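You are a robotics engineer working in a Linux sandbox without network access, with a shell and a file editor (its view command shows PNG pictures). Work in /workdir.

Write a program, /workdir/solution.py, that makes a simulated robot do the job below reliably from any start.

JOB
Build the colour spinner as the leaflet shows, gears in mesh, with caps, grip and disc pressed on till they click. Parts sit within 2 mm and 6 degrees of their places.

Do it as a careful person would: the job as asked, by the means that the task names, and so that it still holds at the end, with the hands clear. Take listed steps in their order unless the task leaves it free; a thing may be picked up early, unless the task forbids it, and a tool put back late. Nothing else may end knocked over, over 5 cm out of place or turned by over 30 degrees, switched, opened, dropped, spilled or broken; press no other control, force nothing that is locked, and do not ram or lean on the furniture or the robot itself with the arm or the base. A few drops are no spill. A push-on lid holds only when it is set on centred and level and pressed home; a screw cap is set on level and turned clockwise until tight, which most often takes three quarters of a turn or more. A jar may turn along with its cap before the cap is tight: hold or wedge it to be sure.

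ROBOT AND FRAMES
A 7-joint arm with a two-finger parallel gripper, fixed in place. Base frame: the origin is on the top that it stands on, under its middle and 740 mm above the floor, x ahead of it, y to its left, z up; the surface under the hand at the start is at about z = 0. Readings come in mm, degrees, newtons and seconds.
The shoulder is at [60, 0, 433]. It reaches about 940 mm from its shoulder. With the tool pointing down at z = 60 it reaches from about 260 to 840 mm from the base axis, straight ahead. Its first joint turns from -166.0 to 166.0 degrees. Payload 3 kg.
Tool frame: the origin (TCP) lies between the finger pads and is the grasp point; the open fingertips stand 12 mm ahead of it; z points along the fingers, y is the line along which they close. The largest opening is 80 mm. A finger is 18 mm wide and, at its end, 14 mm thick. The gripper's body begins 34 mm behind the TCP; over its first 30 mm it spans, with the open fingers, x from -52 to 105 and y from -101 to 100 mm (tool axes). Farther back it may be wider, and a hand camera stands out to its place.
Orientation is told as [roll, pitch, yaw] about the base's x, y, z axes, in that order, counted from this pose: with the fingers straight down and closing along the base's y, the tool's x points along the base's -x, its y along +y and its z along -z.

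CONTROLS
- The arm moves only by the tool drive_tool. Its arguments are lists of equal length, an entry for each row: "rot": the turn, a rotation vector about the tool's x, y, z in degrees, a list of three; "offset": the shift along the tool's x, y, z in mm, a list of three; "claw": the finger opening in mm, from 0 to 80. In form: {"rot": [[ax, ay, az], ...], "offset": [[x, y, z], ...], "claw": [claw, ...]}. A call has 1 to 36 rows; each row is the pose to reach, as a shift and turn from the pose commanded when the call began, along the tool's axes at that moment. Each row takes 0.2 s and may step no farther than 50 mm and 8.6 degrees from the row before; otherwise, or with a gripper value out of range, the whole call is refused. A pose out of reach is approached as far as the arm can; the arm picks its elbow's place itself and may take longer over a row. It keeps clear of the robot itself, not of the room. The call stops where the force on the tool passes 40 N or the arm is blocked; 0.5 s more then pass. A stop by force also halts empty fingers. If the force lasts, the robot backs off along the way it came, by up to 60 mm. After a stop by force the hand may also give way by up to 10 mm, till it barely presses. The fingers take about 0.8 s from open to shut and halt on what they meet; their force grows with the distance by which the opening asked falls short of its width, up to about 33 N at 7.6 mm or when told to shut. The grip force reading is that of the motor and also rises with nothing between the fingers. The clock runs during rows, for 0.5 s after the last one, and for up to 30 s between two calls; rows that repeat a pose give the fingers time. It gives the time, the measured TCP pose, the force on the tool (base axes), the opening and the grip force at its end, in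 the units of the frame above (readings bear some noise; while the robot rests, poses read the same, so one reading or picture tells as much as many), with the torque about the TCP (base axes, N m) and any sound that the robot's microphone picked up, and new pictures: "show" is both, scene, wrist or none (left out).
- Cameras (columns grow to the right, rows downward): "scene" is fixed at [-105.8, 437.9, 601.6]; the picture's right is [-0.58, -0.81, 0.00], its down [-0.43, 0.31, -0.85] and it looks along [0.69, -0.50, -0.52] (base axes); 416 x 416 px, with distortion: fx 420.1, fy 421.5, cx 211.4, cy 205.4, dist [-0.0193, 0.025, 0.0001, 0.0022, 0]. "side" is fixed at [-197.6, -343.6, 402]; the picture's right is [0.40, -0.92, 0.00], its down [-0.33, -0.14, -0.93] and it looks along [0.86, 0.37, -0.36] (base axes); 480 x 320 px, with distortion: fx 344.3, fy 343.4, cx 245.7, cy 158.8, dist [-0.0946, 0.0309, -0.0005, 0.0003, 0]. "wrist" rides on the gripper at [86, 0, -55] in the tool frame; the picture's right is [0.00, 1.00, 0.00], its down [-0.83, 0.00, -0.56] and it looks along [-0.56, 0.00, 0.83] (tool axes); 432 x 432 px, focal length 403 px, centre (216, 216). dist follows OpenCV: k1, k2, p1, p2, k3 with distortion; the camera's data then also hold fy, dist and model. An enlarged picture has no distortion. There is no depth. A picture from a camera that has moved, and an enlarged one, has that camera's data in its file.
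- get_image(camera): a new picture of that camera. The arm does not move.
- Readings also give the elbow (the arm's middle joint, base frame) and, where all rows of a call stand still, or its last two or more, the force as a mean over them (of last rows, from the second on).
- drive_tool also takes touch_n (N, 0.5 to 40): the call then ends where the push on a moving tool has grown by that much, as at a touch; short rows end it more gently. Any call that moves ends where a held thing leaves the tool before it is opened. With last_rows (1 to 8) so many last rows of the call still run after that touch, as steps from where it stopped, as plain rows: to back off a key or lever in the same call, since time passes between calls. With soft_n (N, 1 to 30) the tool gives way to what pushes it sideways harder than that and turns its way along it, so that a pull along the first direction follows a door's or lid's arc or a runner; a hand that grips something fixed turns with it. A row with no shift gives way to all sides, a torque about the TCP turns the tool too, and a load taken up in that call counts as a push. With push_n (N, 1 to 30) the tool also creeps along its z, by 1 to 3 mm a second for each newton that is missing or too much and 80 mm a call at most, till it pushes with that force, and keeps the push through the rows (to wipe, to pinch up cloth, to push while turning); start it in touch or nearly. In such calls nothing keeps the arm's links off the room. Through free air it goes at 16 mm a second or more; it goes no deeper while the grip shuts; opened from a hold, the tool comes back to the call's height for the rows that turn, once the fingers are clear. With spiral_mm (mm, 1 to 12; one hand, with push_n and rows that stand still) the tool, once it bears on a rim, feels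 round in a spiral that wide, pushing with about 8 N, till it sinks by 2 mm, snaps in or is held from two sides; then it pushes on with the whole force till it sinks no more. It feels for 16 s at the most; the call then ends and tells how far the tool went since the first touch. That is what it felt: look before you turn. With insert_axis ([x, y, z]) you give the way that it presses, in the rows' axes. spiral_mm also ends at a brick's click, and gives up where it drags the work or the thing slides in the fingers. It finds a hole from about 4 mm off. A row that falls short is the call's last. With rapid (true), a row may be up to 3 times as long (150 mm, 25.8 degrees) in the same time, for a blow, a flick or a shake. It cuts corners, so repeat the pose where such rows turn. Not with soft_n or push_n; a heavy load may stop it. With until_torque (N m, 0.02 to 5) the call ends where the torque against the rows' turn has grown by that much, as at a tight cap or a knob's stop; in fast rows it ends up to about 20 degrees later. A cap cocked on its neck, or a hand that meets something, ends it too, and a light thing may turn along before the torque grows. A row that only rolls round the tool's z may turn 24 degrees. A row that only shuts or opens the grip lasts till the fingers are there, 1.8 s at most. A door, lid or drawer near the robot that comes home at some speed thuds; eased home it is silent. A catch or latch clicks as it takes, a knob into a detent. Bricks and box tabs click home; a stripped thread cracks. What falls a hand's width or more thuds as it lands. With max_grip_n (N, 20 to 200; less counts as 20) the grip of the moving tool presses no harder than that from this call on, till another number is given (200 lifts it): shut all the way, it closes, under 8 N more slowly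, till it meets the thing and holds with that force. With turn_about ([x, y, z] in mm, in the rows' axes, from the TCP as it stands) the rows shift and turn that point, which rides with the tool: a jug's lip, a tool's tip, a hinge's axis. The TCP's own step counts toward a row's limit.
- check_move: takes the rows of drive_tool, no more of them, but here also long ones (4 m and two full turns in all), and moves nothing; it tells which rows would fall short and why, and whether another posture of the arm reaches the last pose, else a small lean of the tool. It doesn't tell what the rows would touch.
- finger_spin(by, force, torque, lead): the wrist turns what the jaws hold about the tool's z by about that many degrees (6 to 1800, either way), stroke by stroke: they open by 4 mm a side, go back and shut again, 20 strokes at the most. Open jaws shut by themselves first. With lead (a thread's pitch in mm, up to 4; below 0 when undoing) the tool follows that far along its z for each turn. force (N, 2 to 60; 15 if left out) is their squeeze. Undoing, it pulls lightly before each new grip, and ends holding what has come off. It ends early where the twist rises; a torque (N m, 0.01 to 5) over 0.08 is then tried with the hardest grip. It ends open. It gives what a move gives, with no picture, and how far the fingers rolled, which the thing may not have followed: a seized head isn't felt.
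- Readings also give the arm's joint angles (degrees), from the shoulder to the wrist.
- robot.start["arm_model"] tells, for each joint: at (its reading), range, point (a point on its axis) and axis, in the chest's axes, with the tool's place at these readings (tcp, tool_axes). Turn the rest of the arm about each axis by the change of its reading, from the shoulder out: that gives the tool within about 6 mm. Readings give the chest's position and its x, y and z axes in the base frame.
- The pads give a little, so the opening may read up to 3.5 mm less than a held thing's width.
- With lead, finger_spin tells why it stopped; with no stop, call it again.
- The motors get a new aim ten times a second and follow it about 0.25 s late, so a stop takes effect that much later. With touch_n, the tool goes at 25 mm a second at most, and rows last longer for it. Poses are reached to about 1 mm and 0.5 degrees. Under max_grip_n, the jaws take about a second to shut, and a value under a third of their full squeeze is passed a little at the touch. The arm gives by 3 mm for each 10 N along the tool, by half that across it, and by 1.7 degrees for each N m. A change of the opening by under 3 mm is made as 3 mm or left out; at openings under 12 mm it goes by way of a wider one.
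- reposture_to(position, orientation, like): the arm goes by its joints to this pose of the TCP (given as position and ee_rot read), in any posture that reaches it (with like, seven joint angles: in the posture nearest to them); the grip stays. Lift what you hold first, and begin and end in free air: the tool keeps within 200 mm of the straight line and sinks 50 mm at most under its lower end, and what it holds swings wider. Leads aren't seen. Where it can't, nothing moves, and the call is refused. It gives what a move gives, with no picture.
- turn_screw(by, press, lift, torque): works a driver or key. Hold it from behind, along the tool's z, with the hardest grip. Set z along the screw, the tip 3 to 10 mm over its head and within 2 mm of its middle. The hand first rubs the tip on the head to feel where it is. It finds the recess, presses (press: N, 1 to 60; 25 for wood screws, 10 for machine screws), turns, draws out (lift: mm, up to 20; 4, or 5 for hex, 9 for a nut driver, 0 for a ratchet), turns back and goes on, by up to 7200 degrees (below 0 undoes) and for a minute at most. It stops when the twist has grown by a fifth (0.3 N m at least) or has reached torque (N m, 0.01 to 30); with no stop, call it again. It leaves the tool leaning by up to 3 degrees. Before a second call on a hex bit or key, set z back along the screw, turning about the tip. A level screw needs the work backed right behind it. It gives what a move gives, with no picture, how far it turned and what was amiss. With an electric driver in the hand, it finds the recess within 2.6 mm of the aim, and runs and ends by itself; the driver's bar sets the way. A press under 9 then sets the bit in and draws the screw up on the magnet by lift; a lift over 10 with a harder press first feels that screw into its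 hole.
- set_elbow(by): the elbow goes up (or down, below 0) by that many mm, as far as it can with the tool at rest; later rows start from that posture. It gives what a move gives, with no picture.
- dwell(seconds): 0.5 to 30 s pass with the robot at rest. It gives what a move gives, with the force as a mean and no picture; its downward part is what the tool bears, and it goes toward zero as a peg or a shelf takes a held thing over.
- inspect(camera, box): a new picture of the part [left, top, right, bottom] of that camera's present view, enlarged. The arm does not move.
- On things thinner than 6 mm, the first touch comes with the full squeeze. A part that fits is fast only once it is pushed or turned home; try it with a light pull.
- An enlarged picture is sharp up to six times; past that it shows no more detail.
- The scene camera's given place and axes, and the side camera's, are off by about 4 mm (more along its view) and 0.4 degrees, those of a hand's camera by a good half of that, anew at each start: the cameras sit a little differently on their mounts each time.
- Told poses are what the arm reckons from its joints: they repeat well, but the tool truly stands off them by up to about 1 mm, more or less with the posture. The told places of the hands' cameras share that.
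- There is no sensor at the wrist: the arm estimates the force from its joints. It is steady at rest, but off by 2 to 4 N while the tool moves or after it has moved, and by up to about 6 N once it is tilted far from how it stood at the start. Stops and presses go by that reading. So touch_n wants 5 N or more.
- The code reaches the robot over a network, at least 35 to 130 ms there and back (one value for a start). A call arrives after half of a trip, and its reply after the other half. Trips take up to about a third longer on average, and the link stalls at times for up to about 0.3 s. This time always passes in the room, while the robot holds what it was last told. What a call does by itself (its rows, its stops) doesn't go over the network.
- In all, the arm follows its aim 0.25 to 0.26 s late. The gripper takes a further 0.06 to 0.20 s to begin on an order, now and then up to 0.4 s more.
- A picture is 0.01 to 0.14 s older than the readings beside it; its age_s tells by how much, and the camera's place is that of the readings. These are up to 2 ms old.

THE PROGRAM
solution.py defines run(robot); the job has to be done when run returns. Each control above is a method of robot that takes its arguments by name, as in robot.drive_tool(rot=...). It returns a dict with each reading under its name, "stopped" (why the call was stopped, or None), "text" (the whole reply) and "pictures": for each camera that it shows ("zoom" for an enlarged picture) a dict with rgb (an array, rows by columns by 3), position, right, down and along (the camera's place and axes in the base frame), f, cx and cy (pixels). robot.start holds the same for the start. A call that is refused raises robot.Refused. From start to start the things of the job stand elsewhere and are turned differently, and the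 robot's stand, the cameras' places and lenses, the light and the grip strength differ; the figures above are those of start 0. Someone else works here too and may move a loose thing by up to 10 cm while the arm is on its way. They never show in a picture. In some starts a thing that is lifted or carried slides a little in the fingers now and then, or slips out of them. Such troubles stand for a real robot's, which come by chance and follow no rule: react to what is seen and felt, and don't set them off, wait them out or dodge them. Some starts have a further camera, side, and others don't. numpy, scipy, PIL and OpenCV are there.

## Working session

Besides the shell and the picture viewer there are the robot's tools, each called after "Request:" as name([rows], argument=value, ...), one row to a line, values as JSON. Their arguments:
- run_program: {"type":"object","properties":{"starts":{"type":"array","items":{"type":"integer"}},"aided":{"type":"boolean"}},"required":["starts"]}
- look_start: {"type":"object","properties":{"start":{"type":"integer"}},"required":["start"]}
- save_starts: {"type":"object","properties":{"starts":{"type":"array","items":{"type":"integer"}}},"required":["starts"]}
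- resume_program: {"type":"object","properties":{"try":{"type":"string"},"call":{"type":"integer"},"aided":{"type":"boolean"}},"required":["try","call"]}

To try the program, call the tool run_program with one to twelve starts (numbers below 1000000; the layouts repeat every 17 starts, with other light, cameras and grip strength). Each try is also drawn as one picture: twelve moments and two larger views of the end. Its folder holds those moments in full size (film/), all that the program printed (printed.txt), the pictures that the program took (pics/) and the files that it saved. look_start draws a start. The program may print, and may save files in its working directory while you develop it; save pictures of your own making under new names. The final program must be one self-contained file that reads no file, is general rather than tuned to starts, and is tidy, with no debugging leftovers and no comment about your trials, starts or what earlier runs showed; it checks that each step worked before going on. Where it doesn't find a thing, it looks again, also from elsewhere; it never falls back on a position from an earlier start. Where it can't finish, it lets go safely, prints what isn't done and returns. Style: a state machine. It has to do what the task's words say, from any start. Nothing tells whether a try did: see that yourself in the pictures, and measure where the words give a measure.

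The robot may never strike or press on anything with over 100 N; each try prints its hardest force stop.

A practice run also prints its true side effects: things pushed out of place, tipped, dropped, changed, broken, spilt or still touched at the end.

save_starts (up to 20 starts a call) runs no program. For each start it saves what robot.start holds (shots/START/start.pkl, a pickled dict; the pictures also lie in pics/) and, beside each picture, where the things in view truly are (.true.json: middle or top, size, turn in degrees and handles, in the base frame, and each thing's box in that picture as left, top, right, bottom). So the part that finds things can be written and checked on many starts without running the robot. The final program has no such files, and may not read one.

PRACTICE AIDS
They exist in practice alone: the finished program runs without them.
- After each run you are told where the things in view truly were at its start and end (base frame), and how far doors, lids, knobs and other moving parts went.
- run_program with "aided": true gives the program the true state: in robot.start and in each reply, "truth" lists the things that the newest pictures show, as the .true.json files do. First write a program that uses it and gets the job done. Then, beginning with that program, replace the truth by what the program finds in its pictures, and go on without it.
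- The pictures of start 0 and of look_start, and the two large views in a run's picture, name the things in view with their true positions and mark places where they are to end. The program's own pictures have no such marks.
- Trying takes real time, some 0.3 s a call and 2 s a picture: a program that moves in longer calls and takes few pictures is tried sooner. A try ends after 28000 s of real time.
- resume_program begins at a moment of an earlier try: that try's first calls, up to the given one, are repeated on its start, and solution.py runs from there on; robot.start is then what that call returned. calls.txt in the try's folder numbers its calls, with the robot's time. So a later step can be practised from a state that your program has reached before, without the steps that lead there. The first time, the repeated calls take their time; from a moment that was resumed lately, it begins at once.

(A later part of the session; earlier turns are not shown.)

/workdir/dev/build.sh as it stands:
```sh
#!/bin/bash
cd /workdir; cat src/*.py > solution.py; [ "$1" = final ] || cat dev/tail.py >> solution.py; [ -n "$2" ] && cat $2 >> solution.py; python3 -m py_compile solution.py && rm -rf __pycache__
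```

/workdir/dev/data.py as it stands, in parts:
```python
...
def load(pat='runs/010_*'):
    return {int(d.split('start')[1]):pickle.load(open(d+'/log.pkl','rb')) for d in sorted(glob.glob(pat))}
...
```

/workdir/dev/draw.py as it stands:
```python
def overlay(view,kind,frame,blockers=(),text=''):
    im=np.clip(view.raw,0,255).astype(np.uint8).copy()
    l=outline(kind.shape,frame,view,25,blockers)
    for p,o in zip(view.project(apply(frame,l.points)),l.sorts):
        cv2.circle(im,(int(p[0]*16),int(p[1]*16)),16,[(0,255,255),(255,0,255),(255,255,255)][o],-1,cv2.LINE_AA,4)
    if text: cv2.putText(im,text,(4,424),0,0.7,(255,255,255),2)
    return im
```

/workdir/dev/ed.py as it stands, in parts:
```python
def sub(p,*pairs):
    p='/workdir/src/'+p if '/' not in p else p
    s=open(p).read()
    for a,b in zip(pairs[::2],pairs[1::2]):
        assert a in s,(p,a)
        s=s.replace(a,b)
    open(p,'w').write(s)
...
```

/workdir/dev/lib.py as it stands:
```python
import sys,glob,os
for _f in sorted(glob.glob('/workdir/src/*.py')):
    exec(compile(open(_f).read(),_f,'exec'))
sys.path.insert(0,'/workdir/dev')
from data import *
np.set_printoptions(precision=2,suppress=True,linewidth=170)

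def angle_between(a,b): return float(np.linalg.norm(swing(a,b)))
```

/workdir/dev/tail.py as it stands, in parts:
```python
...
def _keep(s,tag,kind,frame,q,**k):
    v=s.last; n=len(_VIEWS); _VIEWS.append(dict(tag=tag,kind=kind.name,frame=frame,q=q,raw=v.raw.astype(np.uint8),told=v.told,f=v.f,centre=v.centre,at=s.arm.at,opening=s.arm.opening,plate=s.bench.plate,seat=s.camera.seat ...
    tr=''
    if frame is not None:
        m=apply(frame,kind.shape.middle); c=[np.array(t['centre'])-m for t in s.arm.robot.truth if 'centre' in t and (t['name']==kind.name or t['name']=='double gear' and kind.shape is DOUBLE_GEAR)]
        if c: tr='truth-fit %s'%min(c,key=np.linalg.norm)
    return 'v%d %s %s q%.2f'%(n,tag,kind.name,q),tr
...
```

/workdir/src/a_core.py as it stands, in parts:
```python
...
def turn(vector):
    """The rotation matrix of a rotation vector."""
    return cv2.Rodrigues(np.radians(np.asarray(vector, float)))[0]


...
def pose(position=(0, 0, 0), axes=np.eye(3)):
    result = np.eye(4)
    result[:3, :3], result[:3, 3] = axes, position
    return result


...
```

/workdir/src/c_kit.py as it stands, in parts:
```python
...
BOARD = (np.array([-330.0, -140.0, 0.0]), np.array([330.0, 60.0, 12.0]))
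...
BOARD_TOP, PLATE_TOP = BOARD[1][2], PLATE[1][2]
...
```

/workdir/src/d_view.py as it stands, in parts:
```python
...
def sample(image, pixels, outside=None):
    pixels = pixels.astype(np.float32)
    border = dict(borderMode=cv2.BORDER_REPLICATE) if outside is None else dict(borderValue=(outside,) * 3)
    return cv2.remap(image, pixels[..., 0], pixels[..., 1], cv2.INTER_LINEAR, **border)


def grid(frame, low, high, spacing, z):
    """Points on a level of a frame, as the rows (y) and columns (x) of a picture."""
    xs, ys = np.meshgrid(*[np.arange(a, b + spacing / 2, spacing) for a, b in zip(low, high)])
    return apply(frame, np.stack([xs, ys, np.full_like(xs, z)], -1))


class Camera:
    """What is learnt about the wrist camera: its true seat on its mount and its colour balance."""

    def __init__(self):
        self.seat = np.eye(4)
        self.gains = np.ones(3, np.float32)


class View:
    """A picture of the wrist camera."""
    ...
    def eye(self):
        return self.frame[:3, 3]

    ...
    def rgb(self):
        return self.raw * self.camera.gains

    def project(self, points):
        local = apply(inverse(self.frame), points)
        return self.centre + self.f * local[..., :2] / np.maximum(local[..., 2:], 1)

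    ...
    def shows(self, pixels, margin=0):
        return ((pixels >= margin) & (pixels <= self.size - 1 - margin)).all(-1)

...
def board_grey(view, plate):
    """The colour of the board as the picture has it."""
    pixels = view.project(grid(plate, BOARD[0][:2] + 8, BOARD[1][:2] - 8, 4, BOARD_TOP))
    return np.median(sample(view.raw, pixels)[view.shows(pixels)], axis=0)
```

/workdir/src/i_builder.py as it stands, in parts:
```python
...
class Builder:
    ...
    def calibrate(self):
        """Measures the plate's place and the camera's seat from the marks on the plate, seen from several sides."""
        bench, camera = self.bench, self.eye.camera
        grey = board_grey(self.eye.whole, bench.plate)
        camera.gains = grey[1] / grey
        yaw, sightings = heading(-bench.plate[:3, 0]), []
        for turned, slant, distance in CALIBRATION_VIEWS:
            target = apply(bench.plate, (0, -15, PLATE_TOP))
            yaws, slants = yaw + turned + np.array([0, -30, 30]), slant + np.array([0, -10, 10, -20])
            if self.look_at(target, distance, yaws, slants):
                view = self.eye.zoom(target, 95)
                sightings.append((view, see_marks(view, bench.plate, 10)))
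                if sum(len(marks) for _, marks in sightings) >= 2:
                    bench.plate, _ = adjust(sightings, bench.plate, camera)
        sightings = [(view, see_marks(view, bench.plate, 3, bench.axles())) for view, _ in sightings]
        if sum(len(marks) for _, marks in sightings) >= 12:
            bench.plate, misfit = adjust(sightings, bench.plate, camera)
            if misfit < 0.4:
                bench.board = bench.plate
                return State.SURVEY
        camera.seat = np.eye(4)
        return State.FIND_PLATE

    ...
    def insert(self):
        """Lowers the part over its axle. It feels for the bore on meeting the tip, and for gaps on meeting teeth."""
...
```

```bash
cd /workdir && cat dev/ed.py; cat dev/views.py | head -40; ls runs/027_start120/pics | grep -v json | tr '\n' ' ' | cut -c1-1500
```

```text
def sub(p,*pairs):
    p='/workdir/src/'+p if '/' not in p else p
    s=open(p).read()
    for a,b in zip(pairs[::2],pairs[1::2]):
        assert a in s,(p,a)
        s=s.replace(a,b)
    open(p,'w').write(s)
def between(p,a,b,new):
    p='/workdir/src/'+p if '/' not in p else p
    s=open(p).read(); i=s.index(a); j=s.index(b,i) if b else len(s); open(p,'w').write(s[:i]+new+s[j:])
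exec(open('/workdir/dev/lib.py').read()); exec(open('/workdir/dev/draw.py').read())
import pickle
KN={k.name:k for k in KINDS+[AXLE_TIP]}
def run_views(d): return pickle.load(open(glob.glob('/workdir/runs/'+d+'*')[0]+'/views.pkl','rb'))
def mkview(r):
    c=Camera(); c.seat=r['seat']; c.gains=r['gains']
    v=View.__new__(View); v.told=r['told']; v.camera=c; v.raw=r['raw'].astype(np.float32); v.f=r['f']; v.centre=r['centre']; v.size=np.array(v.raw.shape[1::-1]); return v
def show(specs,cols=4,sz=300,plain=False):
    ims=[];lab=[]
    for s in specs:
        d,ns=s.split(':'); D=run_views(d)
        for n in ns.split(','):
            r=D['views'][int(n)]; v=mkview(r)
            ims.append(v.raw if r['frame'] is None or plain else overlay(v,KN[r['kind']],r['frame'])); lab.append('%s v%s %s %.2f'%(d[4:],n,r['tag'],r['q']))
    sheet(ims,cols,sz,labels=lab)
if __name__=='__main__' and len(sys.argv)>1 and ':' in sys.argv[1]: show([a for a in sys.argv[1:] if ':' in a],plain='-p' in sys.argv)
000_scene.png 000_side.png 000_wrist.png 005_wrist.png 010_zoom.png 015_zoom.png 020_zoom.png 025_zoom.png 030_zoom.png 034_zoom.png 039_wrist.png 044_wrist.png 045_zoom.png 046_zoom.png 047_zoom.png 048_zoom.png 049_zoom.png 050_zoom.png 051_zoom.png 053_zoom.png 057_wrist.png 058_zoom.png 059_zoom.png 064_wrist.png 065_zoom.png 066_zoom.png 072_zoom.png 083_zoom.png 095_zoom.png 106_zoom.png 107_zoom.png 120_zoom.png 121_zoom.png 127_zoom.png 138_zoom.png 139_zoom.png 151_zoom.png 152_zoom.png 158_zoom.png 170_wrist.png 175_wrist.png 179_wrist.png 183_wrist.png 188_wrist.png 192_wrist.png 196_wrist.png 201_wrist.png 205_wrist.png 209_wrist.png 214_wrist.png 218_wrist.png 222_wrist.png 227_wrist.png 231_wrist.png 235_wrist.png 240_wrist.png 244_wrist.png 248_wrist.png 252_wrist.png 257_wrist.png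 261_wrist.png 265_wrist.png 271_wrist.png 276_wrist.png 281_wrist.png 285_wrist.png 289_wrist.png 293_wrist.png 298_wrist.png 302_wrist.png 307_wrist.png 311_wrist.png 317_wrist.png 321_wrist.png 326_wrist.png 332_wrist.png 337_wrist.png 342_wrist.png 347_wrist.png 352_wrist.png 358_wrist.png 363_wrist.png 367_wrist.png 371_wrist.png 375_wrist.png 380_wrist.png 384_wrist.png 388_wrist.png 392_wrist.png 396_wrist.png 401_wrist.png 405_wrist.png 409_wrist.png 413_wrist.png 417_wrist.png 421_wrist.png 426_wrist.png 430_wrist.png 434_wrist.png 438_wrist.png 443_wrist.png 450_wrist.png 454_wrist.png 458_wrist.png 462_wrist.png 466_wrist.png 470_wrist.png 475_wrist.png 479_wrist.png 483_wr
```

```bash
cd /workdir && python3 - <<'E'
import json,glob,numpy as np
for d in sorted(glob.glob('shots/*'),key=lambda s:int(s.split('/')[1])):
    s=int(d.split('/')[1]); th={}
    for f in glob.glob(d+'/**/*.true.json',recursive=True):
        j=json.load(open(f)); j=j if isinstance(j,list) else j.get('things',j)
        for t in j: th[t['name']]=t
    p=th['gear plate']; c=np.array(p['centre'][:2]); a=np.radians(p['yaw']); R=np.array([[np.cos(a),-np.sin(a)],[np.sin(a),np.cos(a)]])
    out=[(n,np.round((np.array(t['centre'][:2])-c)@R),t['size'],t.get('foot_top_z')) for n,t in th.items() if n in('mug','orange t-shirt')]
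    print(s,c,p['yaw'],'base in plate frame',np.round(-c@R),out)
E
python3 - <<'E'
import cv2,glob,numpy as np
ims=[]
for s in range(17):
    f=glob.glob('/workdir/shots/%d/**/*scene.png'%s,recursive=True)[0]
    im=cv2.resize(cv2.imread(f),(300,300),interpolation=cv2.INTER_AREA); cv2.putText(im,str(s),(4,18),0,.6,(255,255,255),2); ims.append(im)
ims.append(np.zeros_like(im))
cv2.imwrite('/tmp/scenes.png',np.vstack([np.hstack(ims[i:i+6]) for i in (0,6,12)]))
E
```

```text
0 [495. -60.] -180.0 base in plate frame [495. -60.] []
1 [ 308. -393.] 135.0 base in plate frame [496. -60.] [('mug', array([361., 505.]), [116.0, 78.0, 95.0], [0.0, 95.0])]
2 [392. 308.] -135.0 base in plate frame [495. -59.] []
3 [ 343. -357.] 135.0 base in plate frame [495. -10.] []
4 [390. 308.] -135.0 base in plate frame [494. -58.] []
5 [495. -60.] -180.0 base in plate frame [495. -60.] []
6 [495. -60.] -180.0 base in plate frame [495. -60.] []
7 [428. 272.] -135.0 base in plate frame [ 495. -110.] []
8 [495. -60.] -180.0 base in plate frame [495. -60.] [('mug', array([360., 505.]), [116.0, 78.0, 95.0], [0.0, 95.0])]
9 [392. 308.] -135.0 base in plate frame [495. -59.] []
10 [ 495. -110.] -180.0 base in plate frame [ 495. -110.] []
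11 [ 343. -357.] 135.0 base in plate frame [495. -10.] []
12 [495. -60.] -180.0 base in plate frame [495. -60.] []
13 [495. -60.] -180.0 base in plate frame [495. -60.] []Traceback (most recent call last):
  File "<stdin>", line 8, in <module>
KeyError: 'size'
```

View /tmp/scenes.png

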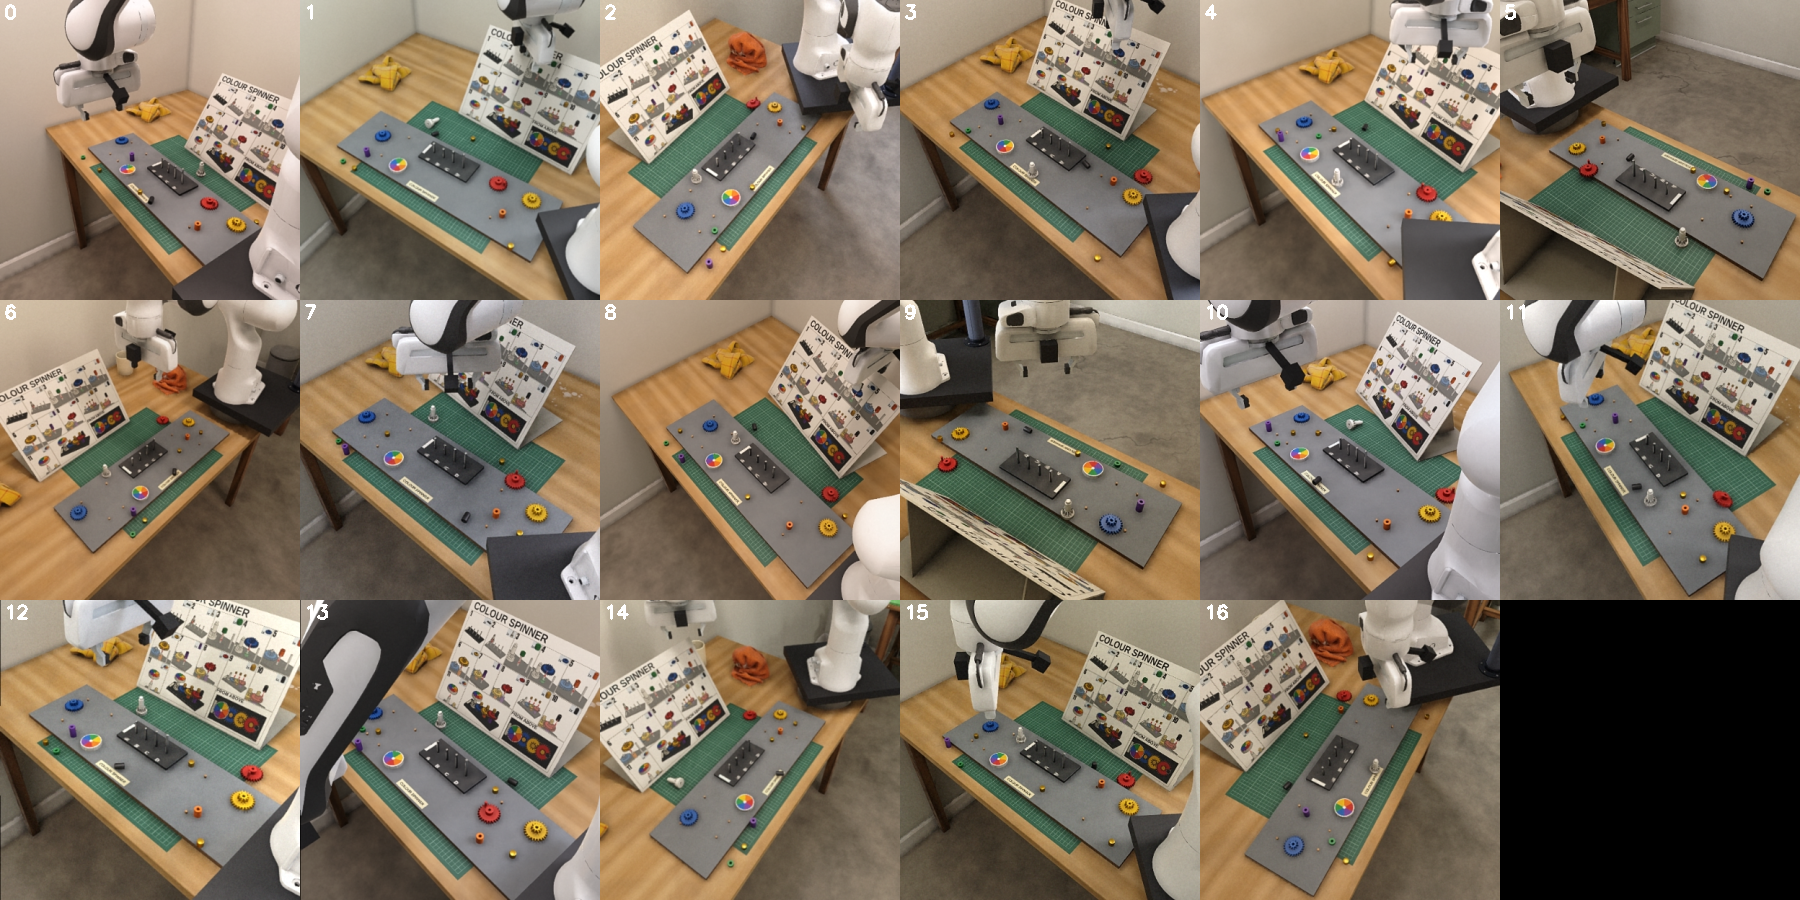

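```bash
cd /workdir && python3 - <<'E'
import sys; sys.path.insert(0,'dev')
from ed import *
sub('d_view.py',
'''    """What is learnt about the wrist camera: its true seat on its mount and its colour balance."""

    def __init__(self):
        self.seat = np.eye(4)
        self.gains = np.ones(3, np.float32)
''','''    """What is learnt about the wrist camera: its true seat on its mount, and the colour that it gives the board."""

    def __init__(self):
        self.seat = np.eye(4)
        self.grey = np.full(3, 100, np.float32)
''',
'''        return self.raw * self.camera.gains
''','''        return self.raw * (self.camera.grey[1] / self.camera.grey)
''',
'''    """The colour of the board as the picture has it."""
    pixels = view.project(grid(plate, BOARD[0][:2] + 8, BOARD[1][:2] - 8, 4, BOARD_TOP))
    return np.median(sample(view.raw, pixels)[view.shows(pixels)], axis=0)
''','''    """The colour of the board as the picture has it, or as it was learnt if the picture shows too little of it."""
    pixels = view.project(grid(plate, BOARD[0][:2] + 8, BOARD[1][:2] - 8, 4, BOARD_TOP))
    colours = sample(view.raw, pixels)[view.shows(pixels)]
    return np.median(colours, axis=0) if len(colours) > 600 else view.camera.grey
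''')
sub('i_builder.py','''        grey = board_grey(self.eye.whole, bench.plate)
        camera.gains = grey[1] / grey
''','''        camera.grey = board_grey(self.eye.whole, bench.plate)
''')
sub('dev/tail.py','gains=s.camera.gains','gains=s.camera.grey[1]/s.camera.grey')
sub('dev/views.py',"c.gains=r['gains']","c.grey=(100/r['gains']).astype(np.float32)")
E
grep -n "gains" src/*.py; dev/build.sh && echo ok
python3 - <<'E'
# does the board's grey vary with the view (auto exposure)? use the pictures of the failed run
import json,glob,numpy as np,cv2
src=''.join(open(f).read() for f in sorted(glob.glob('/workdir/src/*.py'))); exec(src)
plate=pose((308,-393,0),turn(Z*135))
out=[]
for f in sorted(glob.glob('/workdir/runs/027_start120/pics/*_wrist.png')):
    j=json.load(open(f[:-4]+'.json')); j['rgb']=cv2.imread(f)[...,::-1]
    v=View(j,Camera()); px=v.project(grid(plate,BOARD[0][:2]+8,BOARD[1][:2]-8,4,BOARD_TOP)); c=sample(v.raw,px)[v.shows(px)]
    out.append((len(c),int(np.median(c[:,1])) if len(c) else -1))
print(sorted(out))
E
```

```text
src/a_core.py:49:    """The angle by which two poses are turned against each other."""
ok
[(0, -1), (402, 124), (453, 49), (1158, 82), (1180, 113), (1956, 124), (1999, 105), (2049, 107), (2053, 110), (2054, 109), (2082, 108), (2171, 116), (2272, 110), (2348, 122), (2463, 114), (2485, 123), (2655, 134), (2749, 132), (2766, 119), (2826, 122), (2854, 113), (3035, 128), (3058, 112), (3070, 113), (3084, 106), (3086, 119), (3157, 119), (3211, 113), (3342, 110), (3416, 128), (3487, 110), (3490, 106), (3554, 121), (3581, 110), (3583, 113), (3604, 113), (3633, 109), (3679, 117), (3801, 124), (3806, 110), (3881, 112), (3949, 116), (3960, 117), (3977, 111), (3978, 123), (4081, 118), (4101, 120), (4163, 115), (4168, 112), (4201, 115), (4217, 117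), (4262, 119), (4325, 111), (4376, 118), (4578, 132), (4621, 103), (4629, 107), (4630, 121), (4632, 107), (4650, 109), (4658, 119), (4673, 117), (4750, 118), (4793, 117), (4796, 115), (4815, 104), (4828, 125), (4829, 123), (5008, 125), (5184, 130), (5534, 128), (5579, 110), (5775, 122), (5818, 112), (6093, 119), (6244, 126), (6456, 119), (7144, 121), (7379, 115)]
```

```bash
cd /workdir && sed -i 's/if len(colours) > 600 else/if len(colours) > pixels[..., 0].size \/ 5 else/' src/d_view.py && grep -n "len(colours)" src/d_view.py && dev/build.sh
```

```text
170:    return np.median(colours, axis=0) if len(colours) > pixels[..., 0].size / 5 else view.camera.grey
```

Request:
run_program(starts=[128,129,130,131,132,133,134,135,137,138,139,140])

```text
start 128: the program ran to its end; ended at 513 s after 420 calls; force stops 0; side effects: none; picture: runs/029_start128/film.png
truly, at the start (base frame, mm): gear plate middle [392.0, 308.0, 46.0], turned -135.0 degrees; tall pinion middle [522.0, 369.0, 38.0], turned -77.0 degrees; short spacer middle [380.0, 526.0, 5.0], turned 40.0 degrees; medium spacer middle [207.0, 244.0, 22.0], turned -140.0 degrees; long spacer middle [532.0, 533.0, 27.0], turned 175.0 degrees; double gear middle [563.0, 458.0, 22.0], turned 77.0 degrees; double gear middle [216.0, 117.0, 22.0], turned -135.0 degrees; crank gear middle [320.0, 87.0, 13.0], turned -134.0 degrees; axle cap middle [462.0, 619.0, 7.0], turned 65.0 degrees; axle cap middle [340.0, 428.0, 19.0], turned -43.0 degrees; axle cap middle [231.0, 62.0, 19.0], turned 159.0 degrees; crank grip middle [229.0, 307.0, 20.0], turned -69.0 degrees; colour disc middle [401.0, 455.0, 18.0], turned -135.0 degrees; gear project board middle [364.0, 336.0, 10.0], turned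 -135.0 degrees; colour spinner leaflet middle [639.0, 191.0, 133.0], turned -131.0 degrees
truly, at the end (base frame, mm): gear plate middle [393.0, 308.0, 46.0], turned -135.0 degrees; tall pinion middle [429.0, 344.0, 48.0], turned -102.0 degrees; short spacer middle [405.0, 320.0, 27.0], turned 106.0 degrees; medium spacer middle [380.0, 296.0, 32.0], turned -80.0 degrees; long spacer middle [356.0, 271.0, 37.0], turned -114.0 degrees; double gear middle [405.0, 320.0, 42.0], turned 92.0 degrees; double gear middle [380.0, 296.0, 52.0], turned -128.0 degrees; crank gear middle [356.0, 271.0, 65.0], turned -136.0 degrees; axle cap middle [356.0, 271.0, 78.0], turned 97.0 degrees; axle cap middle [405.0, 320.0, 58.0], turned -19.0 degrees; axle cap middle [380.0, 296.0, 68.0], turned -165.0 degrees; crank grip middle [343.0, 259.0, 75.0], turned 32.0 degrees; colour disc middle [429.0, 344.0, 72.0], turned -134.0 degrees; gear project board middle [364.0, 336.0, 10.0], turned -135.0 degrees; colour spinner leaflet middle [639.0, 191.0, 133.0], turned -131.0 degrees
The colour spinner is built.

start 129: the program ran to its end; ended at 679 s after 533 calls; force stops 1, the hardest at 40 N; side effects: none; picture: runs/029_start129/film.png
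truly, at the start (base frame, mm): gear plate middle [495.0, -110.0, 46.0], turned -180.0 degrees; tall pinion middle [628.0, -235.0, 11.0], turned 177.0 degrees; short spacer middle [690.0, 8.0, 17.0], turned -167.0 degrees; medium spacer middle [273.0, -20.0, 22.0], turned -166.0 degrees; long spacer middle [767.0, -10.0, 27.0], turned 44.0 degrees; double gear middle [755.0, -120.0, 22.0], turned -180.0 degrees; double gear middle [235.0, -120.0, 22.0], turned -180.0 degrees; crank gear middle [253.0, -206.0, 13.0], turned -112.0 degrees; axle cap middle [702.0, -54.0, 19.0], turned 56.0 degrees; axle cap middle [653.0, -109.0, 19.0], turned -139.0 degrees; axle cap middle [244.0, 56.0, 7.0], turned 29.0 degrees; crank grip middle [489.0, 13.0, 20.0], turned 132.0 degrees; colour disc middle [605.0, -12.0, 18.0], turned -180.0 degrees; colour spinner leaflet middle [559.0, -403.0, 133.0], turned 163.0 degrees; gear project board middle [495.0, -70.0, 10.0], turned -180.0 degrees
truly, at the end (base frame, mm): gear plate middle [493.0, -110.0, 46.0], turned 180.0 degrees; tall pinion middle [545.0, -110.0, 48.0], turned -161.0 degrees; short spacer middle [510.0, -110.0, 27.0], turned -89.0 degrees; medium spacer middle [476.0, -110.0, 32.0], turned 152.0 degrees; long spacer middle [441.0, -110.0, 37.0], turned 102.0 degrees; double gear middle [510.0, -110.0, 42.0], turned -156.0 degrees; double gear middle [476.0, -110.0, 52.0], turned -178.0 degrees; crank gear middle [441.0, -110.0, 65.0], turned -179.0 degrees; axle cap middle [475.0, -110.0, 68.0], turned 75.0 degrees; axle cap middle [510.0, -110.0, 58.0], turned -115.0 degrees; axle cap middle [441.0, -110.0, 78.0], turned 60.0 degrees; crank grip middle [423.0, -110.0, 75.0], turned -164.0 degrees; colour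 disc middle [545.0, -110.0, 72.0], turned 180.0 degrees; gear project board middle [495.0, -70.0, 10.0], turned -180.0 degrees; colour spinner leaflet middle [559.0, -403.0, 133.0], turned 163.0 degrees
The colour spinner is built.

start 130: the program ran to its end; ended at 579 s after 452 calls; force stops 0; side effects: none; picture: runs/029_start130/film.png
truly, at the start (base frame, mm): gear plate middle [343.0, -357.0, 46.0], turned 135.0 degrees; tall pinion middle [333.0, -223.0, 38.0], turned -35.0 degrees; short spacer middle [578.0, -428.0, 17.0], turned -18.0 degrees; medium spacer middle [247.0, -214.0, 22.0], turned 6.0 degrees; long spacer middle [491.0, -467.0, 27.0], turned 51.0 degrees; double gear middle [577.0, -543.0, 22.0], turned 136.0 degrees; double gear middle [152.0, -180.0, 22.0], turned 135.0 degrees; crank gear middle [161.0, -271.0, 22.0], turned 49.0 degrees; axle cap middle [652.0, -457.0, 7.0], turned 53.0 degrees; axle cap middle [259.0, -256.0, 19.0], turned -152.0 degrees; axle cap middle [192.0, -104.0, 19.0], turned -171.0 degrees; crank grip middle [374.0, -255.0, 19.0], turned -69.0 degrees; colour disc middle [490.0, -366.0, 18.0], turned 135.0 degrees; gear project board middle [371.0, -329.0, 10.0], turned 135.0 degrees; colour spinner leaflet middle [240.0, -619.0, 133.0], turned 147.0 degrees
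truly, at the end (base frame, mm): gear plate middle [343.0, -357.0, 46.0], turned 135.0 degrees; tall pinion middle [379.0, -394.0, 48.0], turned -34.0 degrees; short spacer middle [355.0, -369.0, 27.0], turned 48.0 degrees; medium spacer middle [330.0, -345.0, 32.0], turned 36.0 degrees; long spacer middle [306.0, -320.0, 37.0], turned 111.0 degrees; double gear middle [355.0, -369.0, 42.0], turned 161.0 degrees; double gear middle [331.0, -345.0, 52.0], turned 137.0 degrees; crank gear middle [306.0, -320.0, 65.0], turned 133.0 degrees; axle cap middle [306.0, -320.0, 78.0], turned 131.0 degrees; axle cap middle [355.0, -369.0, 58.0], turned -152.0 degrees; axle cap middle [330.0, -345.0, 68.0], turned 160.0 degrees; crank grip middle [294.0, -307.0, 75.0], turned -63.0 degrees; colour disc middle [379.0, -394.0, 72.0], turned 135.0 degrees; gear project board middle [371.0, -329.0, 10.0], turned 135.0 degrees; colour spinner leaflet middle [240.0, -619.0, 133.0], turned 147.0 degrees
The colour spinner is built.

start 131: the program ran to its end; ended at 701 s after 492 calls; force stops 0; side effects: none; picture: runs/029_start131/film.png
truly, at the start (base frame, mm): gear plate middle [495.0, -60.0, 46.0], turned -180.0 degrees; tall pinion middle [620.0, -148.0, 26.0], turned -42.0 degrees; short spacer middle [651.0, 111.0, 5.0], turned 141.0 degrees; medium spacer middle [280.0, 23.0, 22.0], turned 12.0 degrees; long spacer middle [662.0, 50.0, 27.0], turned -66.0 degrees; double gear middle [760.0, -26.0, 22.0], turned -43.0 degrees; double gear middle [235.0, -70.0, 22.0], turned -180.0 degrees; crank gear middle [271.0, -161.0, 13.0], turned 97.0 degrees; axle cap middle [698.0, 111.0, 7.0], turned 121.0 degrees; axle cap middle [382.0,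 -77.0, 19.0], turned 69.0 degrees; axle cap middle [231.0, 74.0, 19.0], turned -151.0 degrees; crank grip middle [493.0, 46.0, 20.0], turned -79.0 degrees; colour disc middle [605.0, 38.0, 18.0], turned -180.0 degrees; gear project board middle [495.0, -20.0, 10.0], turned -180.0 degrees
truly, at the end (base frame, mm): gear plate middle [497.0, -60.0, 46.0], turned -180.0 degrees; tall pinion middle [549.0, -60.0, 48.0], turned -44.0 degrees; short spacer middle [514.0, -60.0, 27.0], turned 136.0 degrees; medium spacer middle [480.0, -60.0, 32.0], turned -36.0 degrees; long spacer middle [446.0, -60.0, 37.0], turned -6.0 degrees; double gear middle [515.0, -60.0, 42.0], turned -9.0 degrees; double gear middle [480.0, -60.0, 52.0], turned -179.0 degrees; crank gear middle [446.0, -60.0, 65.0], turned -178.0 degrees; axle cap middle [480.0, -60.0, 68.0], turned 140.0 degrees; axle cap middle [514.0, -60.0, 58.0], turned 69.0 degrees; axle cap middle [445.0, -60.0, 78.0], turned -151.0 degrees; crank grip middle [428.0, -61.0, 75.0], turned -164.0 degrees; colour disc middle [549.0, -60.0, 72.0], turned -180.0 degrees; gear project board middle [495.0, -20.0, 10.0], turned -180.0 degrees; colour spinner leaflet middle [516.0, -328.0, 133.0], turned -178.0 degrees
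The colour spinner is built.

start 132: the program ran to its end; ended at 632 s after 461 calls; force stops 0; side effects: none; picture: runs/029_start132/film.png
truly, at the start (base frame, mm): gear plate middle [495.0, -60.0, 46.0], turned -180.0 degrees; tall pinion middle [634.0, -142.0, 26.0], turned -138.0 degrees; short spacer middle [751.0, 36.0, 17.0], turned 87.0 degrees; medium spacer middle [300.0, 35.0, 22.0], turned -180.0 degrees; long spacer middle [699.0, 79.0, 27.0], turned 100.0 degrees; double gear middle [787.0, -24.0, 22.0], turned 18.0 degrees; double gear middle [235.0, -70.0, 22.0], turned -180.0 degrees; crank gear middle [333.0, -27.0, 25.0], turned -19.0 degrees; axle cap middle [715.0, 9.0, 19.0], turned -103.0 degrees; axle cap middle [368.0, -83.0, 19.0], turned -95.0 degrees; axle cap middle [230.0, 9.0, 19.0], turned -33.0 degrees; crank grip middle [364.0, -139.0, 7.0], turned -78.0 degrees; colour disc middle [605.0, 38.0, 18.0], turned -180.0 degrees; gear project board middle [495.0, -20.0, 10.0], turned -180.0 degrees
truly, at the end (base frame, mm): gear plate middle [495.0, -60.0, 46.0], turned -180.0 degrees; tall pinion middle [547.0, -60.0, 48.0], turned -138.0 degrees; short spacer middle [512.0, -60.0, 27.0], turned 105.0 degrees; medium spacer middle [478.0, -60.0, 32.0], turned -113.0 degrees; long spacer middle [444.0, -60.0, 37.0], turned 159.0 degrees; double gear middle [513.0, -60.0, 42.0], turned 28.0 degrees; double gear middle [478.0, -60.0, 52.0], turned -176.0 degrees; crank gear middle [444.0, -60.0, 65.0], turned 179.0 degrees; axle cap middle [478.0, -60.0, 68.0], turned -74.0 degrees; axle cap middle [512.0, -60.0, 58.0], turned -94.0 degrees; axle cap middle [443.0, -60.0, 78.0], turned -19.0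 degrees; crank grip middle [426.0, -60.0, 75.0], turned -75.0 degrees; colour disc middle [547.0, -60.0, 72.0], turned -180.0 degrees; gear project board middle [495.0, -20.0, 10.0], turned -180.0 degrees; colour spinner leaflet middle [526.0, -307.0, 133.0], turned -179.0 degrees
The colour spinner is built.

start 133: the program ran to its end; ended at 628 s after 500 calls; force stops 0; side effects: none; picture: runs/029_start133/film.png
truly, at the start (base frame, mm): gear plate middle [308.0, -393.0, 46.0], turned 135.0 degrees; tall pinion middle [338.0, -600.0, 11.0], turned 106.0 degrees; short spacer middle [612.0, -463.0, 5.0], turned 113.0 degrees; medium spacer middle [203.0, -237.0, 22.0], turned 55.0 degrees; long spacer middle [518.0, -388.0, 15.0], turned 101.0 degrees; double gear middle [471.0, -560.0, 22.0], turned 61.0 degrees; double gear middle [117.0, -216.0, 22.0], turned 135.0 degrees; crank gear middle [87.0, -323.0, 13.0], turned 54.0 degrees; axle cap middle [575.0, -423.0, 7.0], turned -98.0 degrees; axle cap middle [233.0, -272.0, 19.0], turned -62.0 degrees; axle cap middle [173.0, -175.0, 19.0], turned -117.0 degrees; crank grip middle [374.0, -279.0, 20.0], turned -152.0 degrees; colour disc middle [455.0, -401.0, 18.0], turned 135.0 degrees; colour spinner leaflet middle [143.0, -612.0, 133.0], turned 134.0 degrees; gear project board middle [336.0, -364.0, 10.0], turned 135.0 degrees
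truly, at the end (base frame, mm): gear plate middle [306.0, -391.0, 46.0], turned 135.0 degrees; tall pinion middle [343.0, -427.0, 48.0], turned 36.0 degrees; short spacer middle [318.0, -403.0, 27.0], turned 179.0 degrees; medium spacer middle [294.0, -378.0, 32.0], turned 127.0 degrees; long spacer middle [270.0, -354.0, 37.0], turned 174.0 degrees; double gear middle [318.0, -403.0, 42.0], turned 72.0 degrees; double gear middle [294.0, -378.0, 52.0], turned 143.0 degrees; crank gear middle [270.0, -354.0, 65.0], turned 134.0 degrees; axle cap middle [270.0, -354.0, 78.0], turned -57.0 degrees; axle cap middle [318.0, -403.0, 58.0], turned -39.0 degrees; axle cap middle [294.0, -379.0, 68.0], turned -100.0 degrees; crank grip middle [257.0, -341.0, 75.0], turned 112.0 degrees; colour disc middle [343.0, -427.0, 72.0], turned 133.0 degrees; gear project board middle [336.0, -364.0, 10.0], turned 135.0 degrees; colour spinner leaflet middle [143.0, -612.0, 133.0], turned 134.0 degrees
The colour spinner is built.

start 134: the program ran to its end; ended at 560 s after 439 calls; force stops 2, the hardest at 45 N; side effects: none; picture: runs/029_start134/film.png
truly, at the start (base frame, mm): gear plate middle [308.0, -393.0, 46.0], turned 135.0 degrees; tall pinion middle [390.0, -487.0, 38.0], turned 170.0 degrees; short spacer middle [567.0, -401.0, 5.0], turned 110.0 degrees; medium spacer middle [175.0, -291.0, 22.0], turned 120.0 degrees; long spacer middle [614.0, -487.0, 15.0], turned 124.0 degrees; double gear middle [488.0, -554.0, 22.0], turned 56.0 degrees; double gear middle [117.0, -216.0, 22.0], turned 135.0 degrees; crank gear middle [100.0, -313.0, 13.0], turned -129.0 degrees; axle cap middle [530.0, -509.0, 19.0], turned -76.0 degrees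; axle cap middle [334.0, -287.0, 19.0], turned 66.0 degrees; axle cap middle [180.0, -117.0, 19.0], turned -102.0 degrees; crank grip middle [181.0, -368.0, 12.0], turned -94.0 degrees; colour disc middle [455.0, -401.0, 18.0], turned 135.0 degrees; gear project board middle [336.0, -364.0, 10.0], turned 135.0 degrees; colour spinner leaflet middle [49.0, -490.0, 133.0], turned 129.0 degrees
truly, at the end (base frame, mm): gear plate middle [308.0, -392.0, 46.0], turned 135.0 degrees; tall pinion middle [344.0, -429.0, 48.0], turned -142.0 degrees; short spacer middle [320.0, -404.0, 27.0], turned 177.0 degrees; medium spacer middle [296.0, -380.0, 32.0], turned -139.0 degrees; long spacer middle [271.0, -356.0, 37.0], turned -174.0 degrees; double gear middle [320.0, -405.0, 42.0], turned 73.0 degrees; double gear middle [296.0, -380.0, 52.0], turned 157.0 degrees; crank gear middle [271.0, -356.0, 65.0], turned 143.0 degrees; axle cap middle [296.0, -380.0, 68.0], turned -57.0 degrees; axle cap middle [320.0, -405.0, 58.0], turned 90.0 degrees; axle cap middle [271.0, -356.0, 78.0], turned -131.0 degrees; crank grip middle [257.0, -345.0, 75.0], turned 0.0 degrees; colour disc middle [344.0, -429.0, 72.0], turned 135.0 degrees; gear project board middle [336.0, -364.0, 10.0], turned 135.0 degrees; colour spinner leaflet middle [49.0, -490.0, 133.0], turned 129.0 degrees
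The colour spinner is built.

start 135: the program ran to its end; ended at 1324 s after 766 calls; force stops 0; side effects: none; picture: runs/029_start135/film.png
truly, at the start (base frame, mm): gear plate middle [392.0, 308.0, 46.0], turned -135.0 degrees; tall pinion middle [286.0, 365.0, 38.0], turned 141.0 degrees; short spacer middle [454.0, 532.0, 17.0], turned -118.0 degrees; medium spacer middle [319.0, 122.0, 10.0], turned -69.0 degrees; long spacer middle [499.0, 442.0, 27.0], turned 131.0 degrees; double gear middle [547.0, 515.0, 22.0], turned 50.0 degrees; double gear middle [216.0, 117.0, 22.0], turned -135.0 degrees; crank gear middle [291.0, 62.0, 13.0], turned 55.0 degrees; axle cap middle [433.0, 584.0, 7.0], turned 58.0 degrees; axle cap middle [447.0, 186.0, 7.0], turned 86.0 degrees; crank grip middle [532.0, 340.0, 8.0], turned 35.0 degrees; colour disc middle [401.0, 455.0, 18.0], turned -135.0 degrees; gear project board middle [364.0, 336.0, 10.0], turned -135.0 degrees
truly, at the end (base frame, mm): gear plate middle [392.0, 308.0, 46.0], turned -135.0 degrees; tall pinion middle [429.0, 344.0, 48.0], turned 152.0 degrees; short spacer middle [404.0, 320.0, 27.0], turned -118.0 degrees; medium spacer middle [380.0, 295.0, 32.0], turned 21.0 degrees; long spacer middle [355.0, 271.0, 37.0], turned -168.0 degrees; double gear middle [404.0, 320.0, 42.0], turned 57.0 degrees; double gear middle [380.0, 295.0, 52.0], turned -108.0 degrees; crank gear middle [355.0, 271.0, 65.0], turned -134.0 degrees; axle cap middle [380.0, 295.0, 68.0], turned 75.0 degrees; axle cap middle [404.0, 320.0, 58.0], turned 106.0 degrees; axle cap middle [355.0, 271.0, 78.0], turned -112.0 degrees; crank grip middle [408.0, 460.0, 31.0], turned -179.0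 degrees; colour disc middle [401.0, 455.0, 18.0], turned -135.0 degrees; gear project board middle [364.0, 336.0, 10.0], turned -135.0 degrees
Not done: crank grip on the crank gear; colour disc on the tall pinion

start 137: the program ran to its end; ended at 542 s after 428 calls; force stops 0; side effects: none; picture: runs/029_start137/film.png
truly, at the start (base frame, mm): gear plate middle [308.0, -393.0, 46.0], turned 135.0 degrees; tall pinion middle [327.0, -580.0, 11.0], turned -55.0 degrees; short spacer middle [617.0, -460.0, 5.0], turned -30.0 degrees; medium spacer middle [205.0, -188.0, 22.0], turned -157.0 degrees; long spacer middle [542.0, -463.0, 27.0], turned -125.0 degrees; double gear middle [494.0, -535.0, 22.0], turned 32.0 degrees; double gear middle [117.0, -216.0, 22.0], turned 135.0 degrees; crank gear middle [187.0, -286.0, 25.0], turned 135.0 degrees; axle cap middle [583.0, -425.0, 7.0], turned -48.0 degrees; axle cap middle [214.0, -478.0, 7.0], turned -174.0 degrees; axle cap middle [210.0, -101.0, 19.0], turned 178.0 degrees; crank grip middle [329.0, -523.0, 8.0], turned 15.0 degrees; colour disc middle [455.0, -401.0, 18.0], turned 135.0 degrees; gear project board middle [336.0, -364.0, 10.0], turned 135.0 degrees; colour spinner leaflet middle [28.0, -511.0, 133.0], turned 129.0 degrees
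truly, at the end (base frame, mm): gear plate middle [305.0, -393.0, 46.0], turned 134.0 degrees; tall pinion middle [340.0, -430.0, 48.0], turned -81.0 degrees; short spacer middle [317.0, -405.0, 27.0], turned 47.0 degrees; medium spacer middle [293.0, -380.0, 32.0], turned -171.0 degrees; long spacer middle [269.0, -356.0, 37.0], turned -54.0 degrees; double gear middle [316.0, -406.0, 42.0], turned 75.0 degrees; double gear middle [293.0, -380.0, 52.0], turned 140.0 degrees; crank gear middle [269.0, -356.0, 65.0], turned 133.0 degrees; axle cap middle [293.0, -380.0, 68.0], turned -31.0 degrees; axle cap middle [316.0, -405.0, 58.0], turned -128.0 degrees; axle cap middle [269.0, -356.0, 78.0], turned 165.0 degrees; crank grip middle [257.0, -342.0, 75.0], turned -33.0 degrees; colour disc middle [340.0, -430.0, 72.0], turned 136.0 degrees; gear project board middle [336.0, -364.0, 10.0], turned 135.0 degrees; colour spinner leaflet middle [28.0, -511.0, 133.0], turned 129.0 degrees
The colour spinner is built.

start 138: the program ran to its end; ended at 666 s after 498 calls; force stops 0; side effects: none; picture: runs/029_start138/film.png
truly, at the start (base frame, mm): gear plate middle [392.0, 308.0, 46.0], turned -135.0 degrees; tall pinion middle [494.0, 378.0, 38.0], turned -132.0 degrees; short spacer middle [453.0, 544.0, 17.0], turned 32.0 degrees; medium spacer middle [213.0, 196.0, 22.0], turned -68.0 degrees; long spacer middle [472.0, 627.0, 15.0], turned 14.0 degrees; double gear middle [528.0, 475.0, 22.0], turned 56.0 degrees; double gear middle [216.0, 117.0, 22.0], turned -135.0 degrees; crank gear middle [287.0, 82.0, 19.0], turned -147.0 degrees; axle cap middle [435.0, 592.0, 7.0], turned 40.0 degrees; axle cap middle [337.0,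 428.0, 19.0], turned -171.0 degrees; axle cap middle [139.0, 226.0, 19.0], turned 140.0 degrees; crank grip middle [307.0, 239.0, 19.0], turned -32.0 degrees; colour disc middle [401.0, 455.0, 18.0], turned -135.0 degrees; gear project board middle [364.0, 336.0, 10.0], turned -135.0 degrees
truly, at the end (base frame, mm): gear plate middle [394.0, 306.0, 46.0], turned -136.0 degrees; tall pinion middle [431.0, 342.0, 48.0], turned -163.0 degrees; short spacer middle [406.0, 317.0, 27.0], turned 96.0 degrees; long spacer middle [357.0, 270.0, 37.0], turned 168.0 degrees; double gear middle [407.0, 317.0, 42.0], turned 87.0 degrees; double gear middle [381.0, 294.0, 52.0], turned -127.0 degrees; crank gear middle [357.0, 270.0, 65.0], turned -139.0 degrees; axle cap middle [357.0, 270.0, 78.0], turned 82.0 degrees; axle cap middle [406.0, 317.0, 58.0], turned -135.0 degrees; axle cap middle [381.0, 294.0, 68.0], turned 145.0 degrees; crank grip middle [343.0, 258.0, 75.0], turned -1.0 degrees; colour disc middle [431.0, 342.0, 72.0], turned -135.0 degrees; gear project board middle [364.0, 336.0, 10.0], turned -135.0 degrees; colour spinner leaflet middle [571.0, 74.0, 133.0], turned -132.0 degrees
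The colour spinner is built.

start 139: the program ran to its end; ended at 612 s after 459 calls; force stops 0; side effects: none; picture: runs/029_start139/film.png
truly, at the start (base frame, mm): gear plate middle [343.0, -357.0, 46.0], turned 135.0 degrees; tall pinion middle [409.0, -265.0, 38.0], turned 50.0 degrees; short spacer middle [607.0, -439.0, 17.0], turned -96.0 degrees; medium spacer middle [194.0, -227.0, 22.0], turned 90.0 degrees; long spacer middle [509.0, -472.0, 27.0], turned 61.0 degrees; double gear middle [545.0, -561.0, 22.0], turned -173.0 degrees; double gear middle [152.0, -180.0, 22.0], turned 135.0 degrees; crank gear middle [106.0, -252.0, 13.0], turned 109.0 degrees; axle cap middle [660.0, -436.0, 7.0], turned -21.0 degrees; axle cap middle [186.0, -365.0, 7.0], turned -43.0 degrees; axle cap middle [262.0, -24.0, 7.0], turned 170.0 degrees; crank grip middle [259.0, -289.0, 20.0], turned -99.0 degrees; colour disc middle [490.0, -366.0, 18.0], turned 135.0 degrees; colour spinner leaflet middle [216.0, -604.0, 133.0], turned 135.0 degrees; gear project board middle [371.0, -329.0, 10.0], turned 135.0 degrees
truly, at the end (base frame, mm): gear plate middle [343.0, -357.0, 46.0], turned 135.0 degrees; tall pinion middle [380.0, -394.0, 48.0], turned 50.0 degrees; short spacer middle [356.0, -369.0, 27.0], turned -31.0 degrees; medium spacer middle [331.0, -345.0, 32.0], turned 149.0 degrees; long spacer middle [307.0, -321.0, 37.0], turned 133.0 degrees; double gear middle [355.0, -369.0, 42.0], turned -175.0 degrees; double gear middle [331.0, -345.0, 52.0], turned 130.0 degrees; crank gear middle [307.0, -321.0, 65.0], turned 136.0 degrees; axle cap middle [331.0, -345.0, 68.0], turned -4.0 degrees; axle cap middle [356.0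, -369.0, 58.0], turned 53.0 degrees; axle cap middle [307.0, -321.0, 78.0], turned 169.0 degrees; crank grip middle [294.0, -308.0, 75.0], turned 119.0 degrees; colour disc middle [380.0, -394.0, 72.0], turned 135.0 degrees; gear project board middle [371.0, -329.0, 10.0], turned 135.0 degrees; colour spinner leaflet middle [216.0, -604.0, 133.0], turned 135.0 degrees
The colour spinner is built.

start 140: the program ran to its end; ended at 783 s after 541 calls; force stops 0; side effects: none; picture: runs/029_start140/film.png
truly, at the start (base frame, mm): gear plate middle [390.0, 308.0, 46.0], turned -135.0 degrees; tall pinion middle [307.0, 368.0, 38.0], turned 89.0 degrees; short spacer middle [479.0, 442.0, 17.0], turned 138.0 degrees; medium spacer middle [217.0, 193.0, 22.0], turned -38.0 degrees; long spacer middle [458.0, 549.0, 27.0], turned -92.0 degrees; double gear middle [542.0, 497.0, 22.0], turned -107.0 degrees; double gear middle [212.0, 118.0, 22.0], turned -135.0 degrees; crank gear middle [287.0, 144.0, 25.0], turned 36.0 degrees; axle cap middle [492.0, 567.0, 19.0], turned 69.0 degrees; axle cap middle [513.0, 401.0, 19.0], turned 50.0 degrees; axle cap middle [101.0, 231.0, 7.0], turned -135.0 degrees; crank grip middle [544.0, 309.0, 8.0], turned 162.0 degrees; colour disc middle [399.0, 455.0, 18.0], turned -135.0 degrees; gear project board middle [362.0, 336.0, 10.0], turned -135.0 degrees
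truly, at the end (base frame, mm): gear plate middle [390.0, 307.0, 46.0], turned -136.0 degrees; tall pinion middle [427.0, 344.0, 48.0], turned 95.0 degrees; short spacer middle [402.0, 319.0, 27.0], turned -175.0 degrees; medium spacer middle [377.0, 295.0, 32.0], turned 4.0 degrees; long spacer middle [353.0, 271.0, 37.0], turned -20.0 degrees; double gear middle [402.0, 320.0, 42.0], turned -83.0 degrees; double gear middle [378.0, 295.0, 52.0], turned -110.0 degrees; crank gear middle [353.0, 271.0, 65.0], turned -134.0 degrees; axle cap middle [378.0, 295.0, 68.0], turned 69.0 degrees; axle cap middle [402.0, 320.0, 58.0], turned 44.0 degrees; axle cap middle [353.0, 271.0, 78.0], turned -88.0 degrees; crank grip middle [340.0, 258.0, 75.0], turned 57.0 degrees; colour disc middle [427.0, 344.0, 72.0], turned -136.0 degrees; gear project board middle [362.0, 336.0, 10.0], turned -135.0 degrees; colour spinner leaflet middle [599.0, 108.0, 133.0], turned -138.0 degrees
The colour spinner is built.
```

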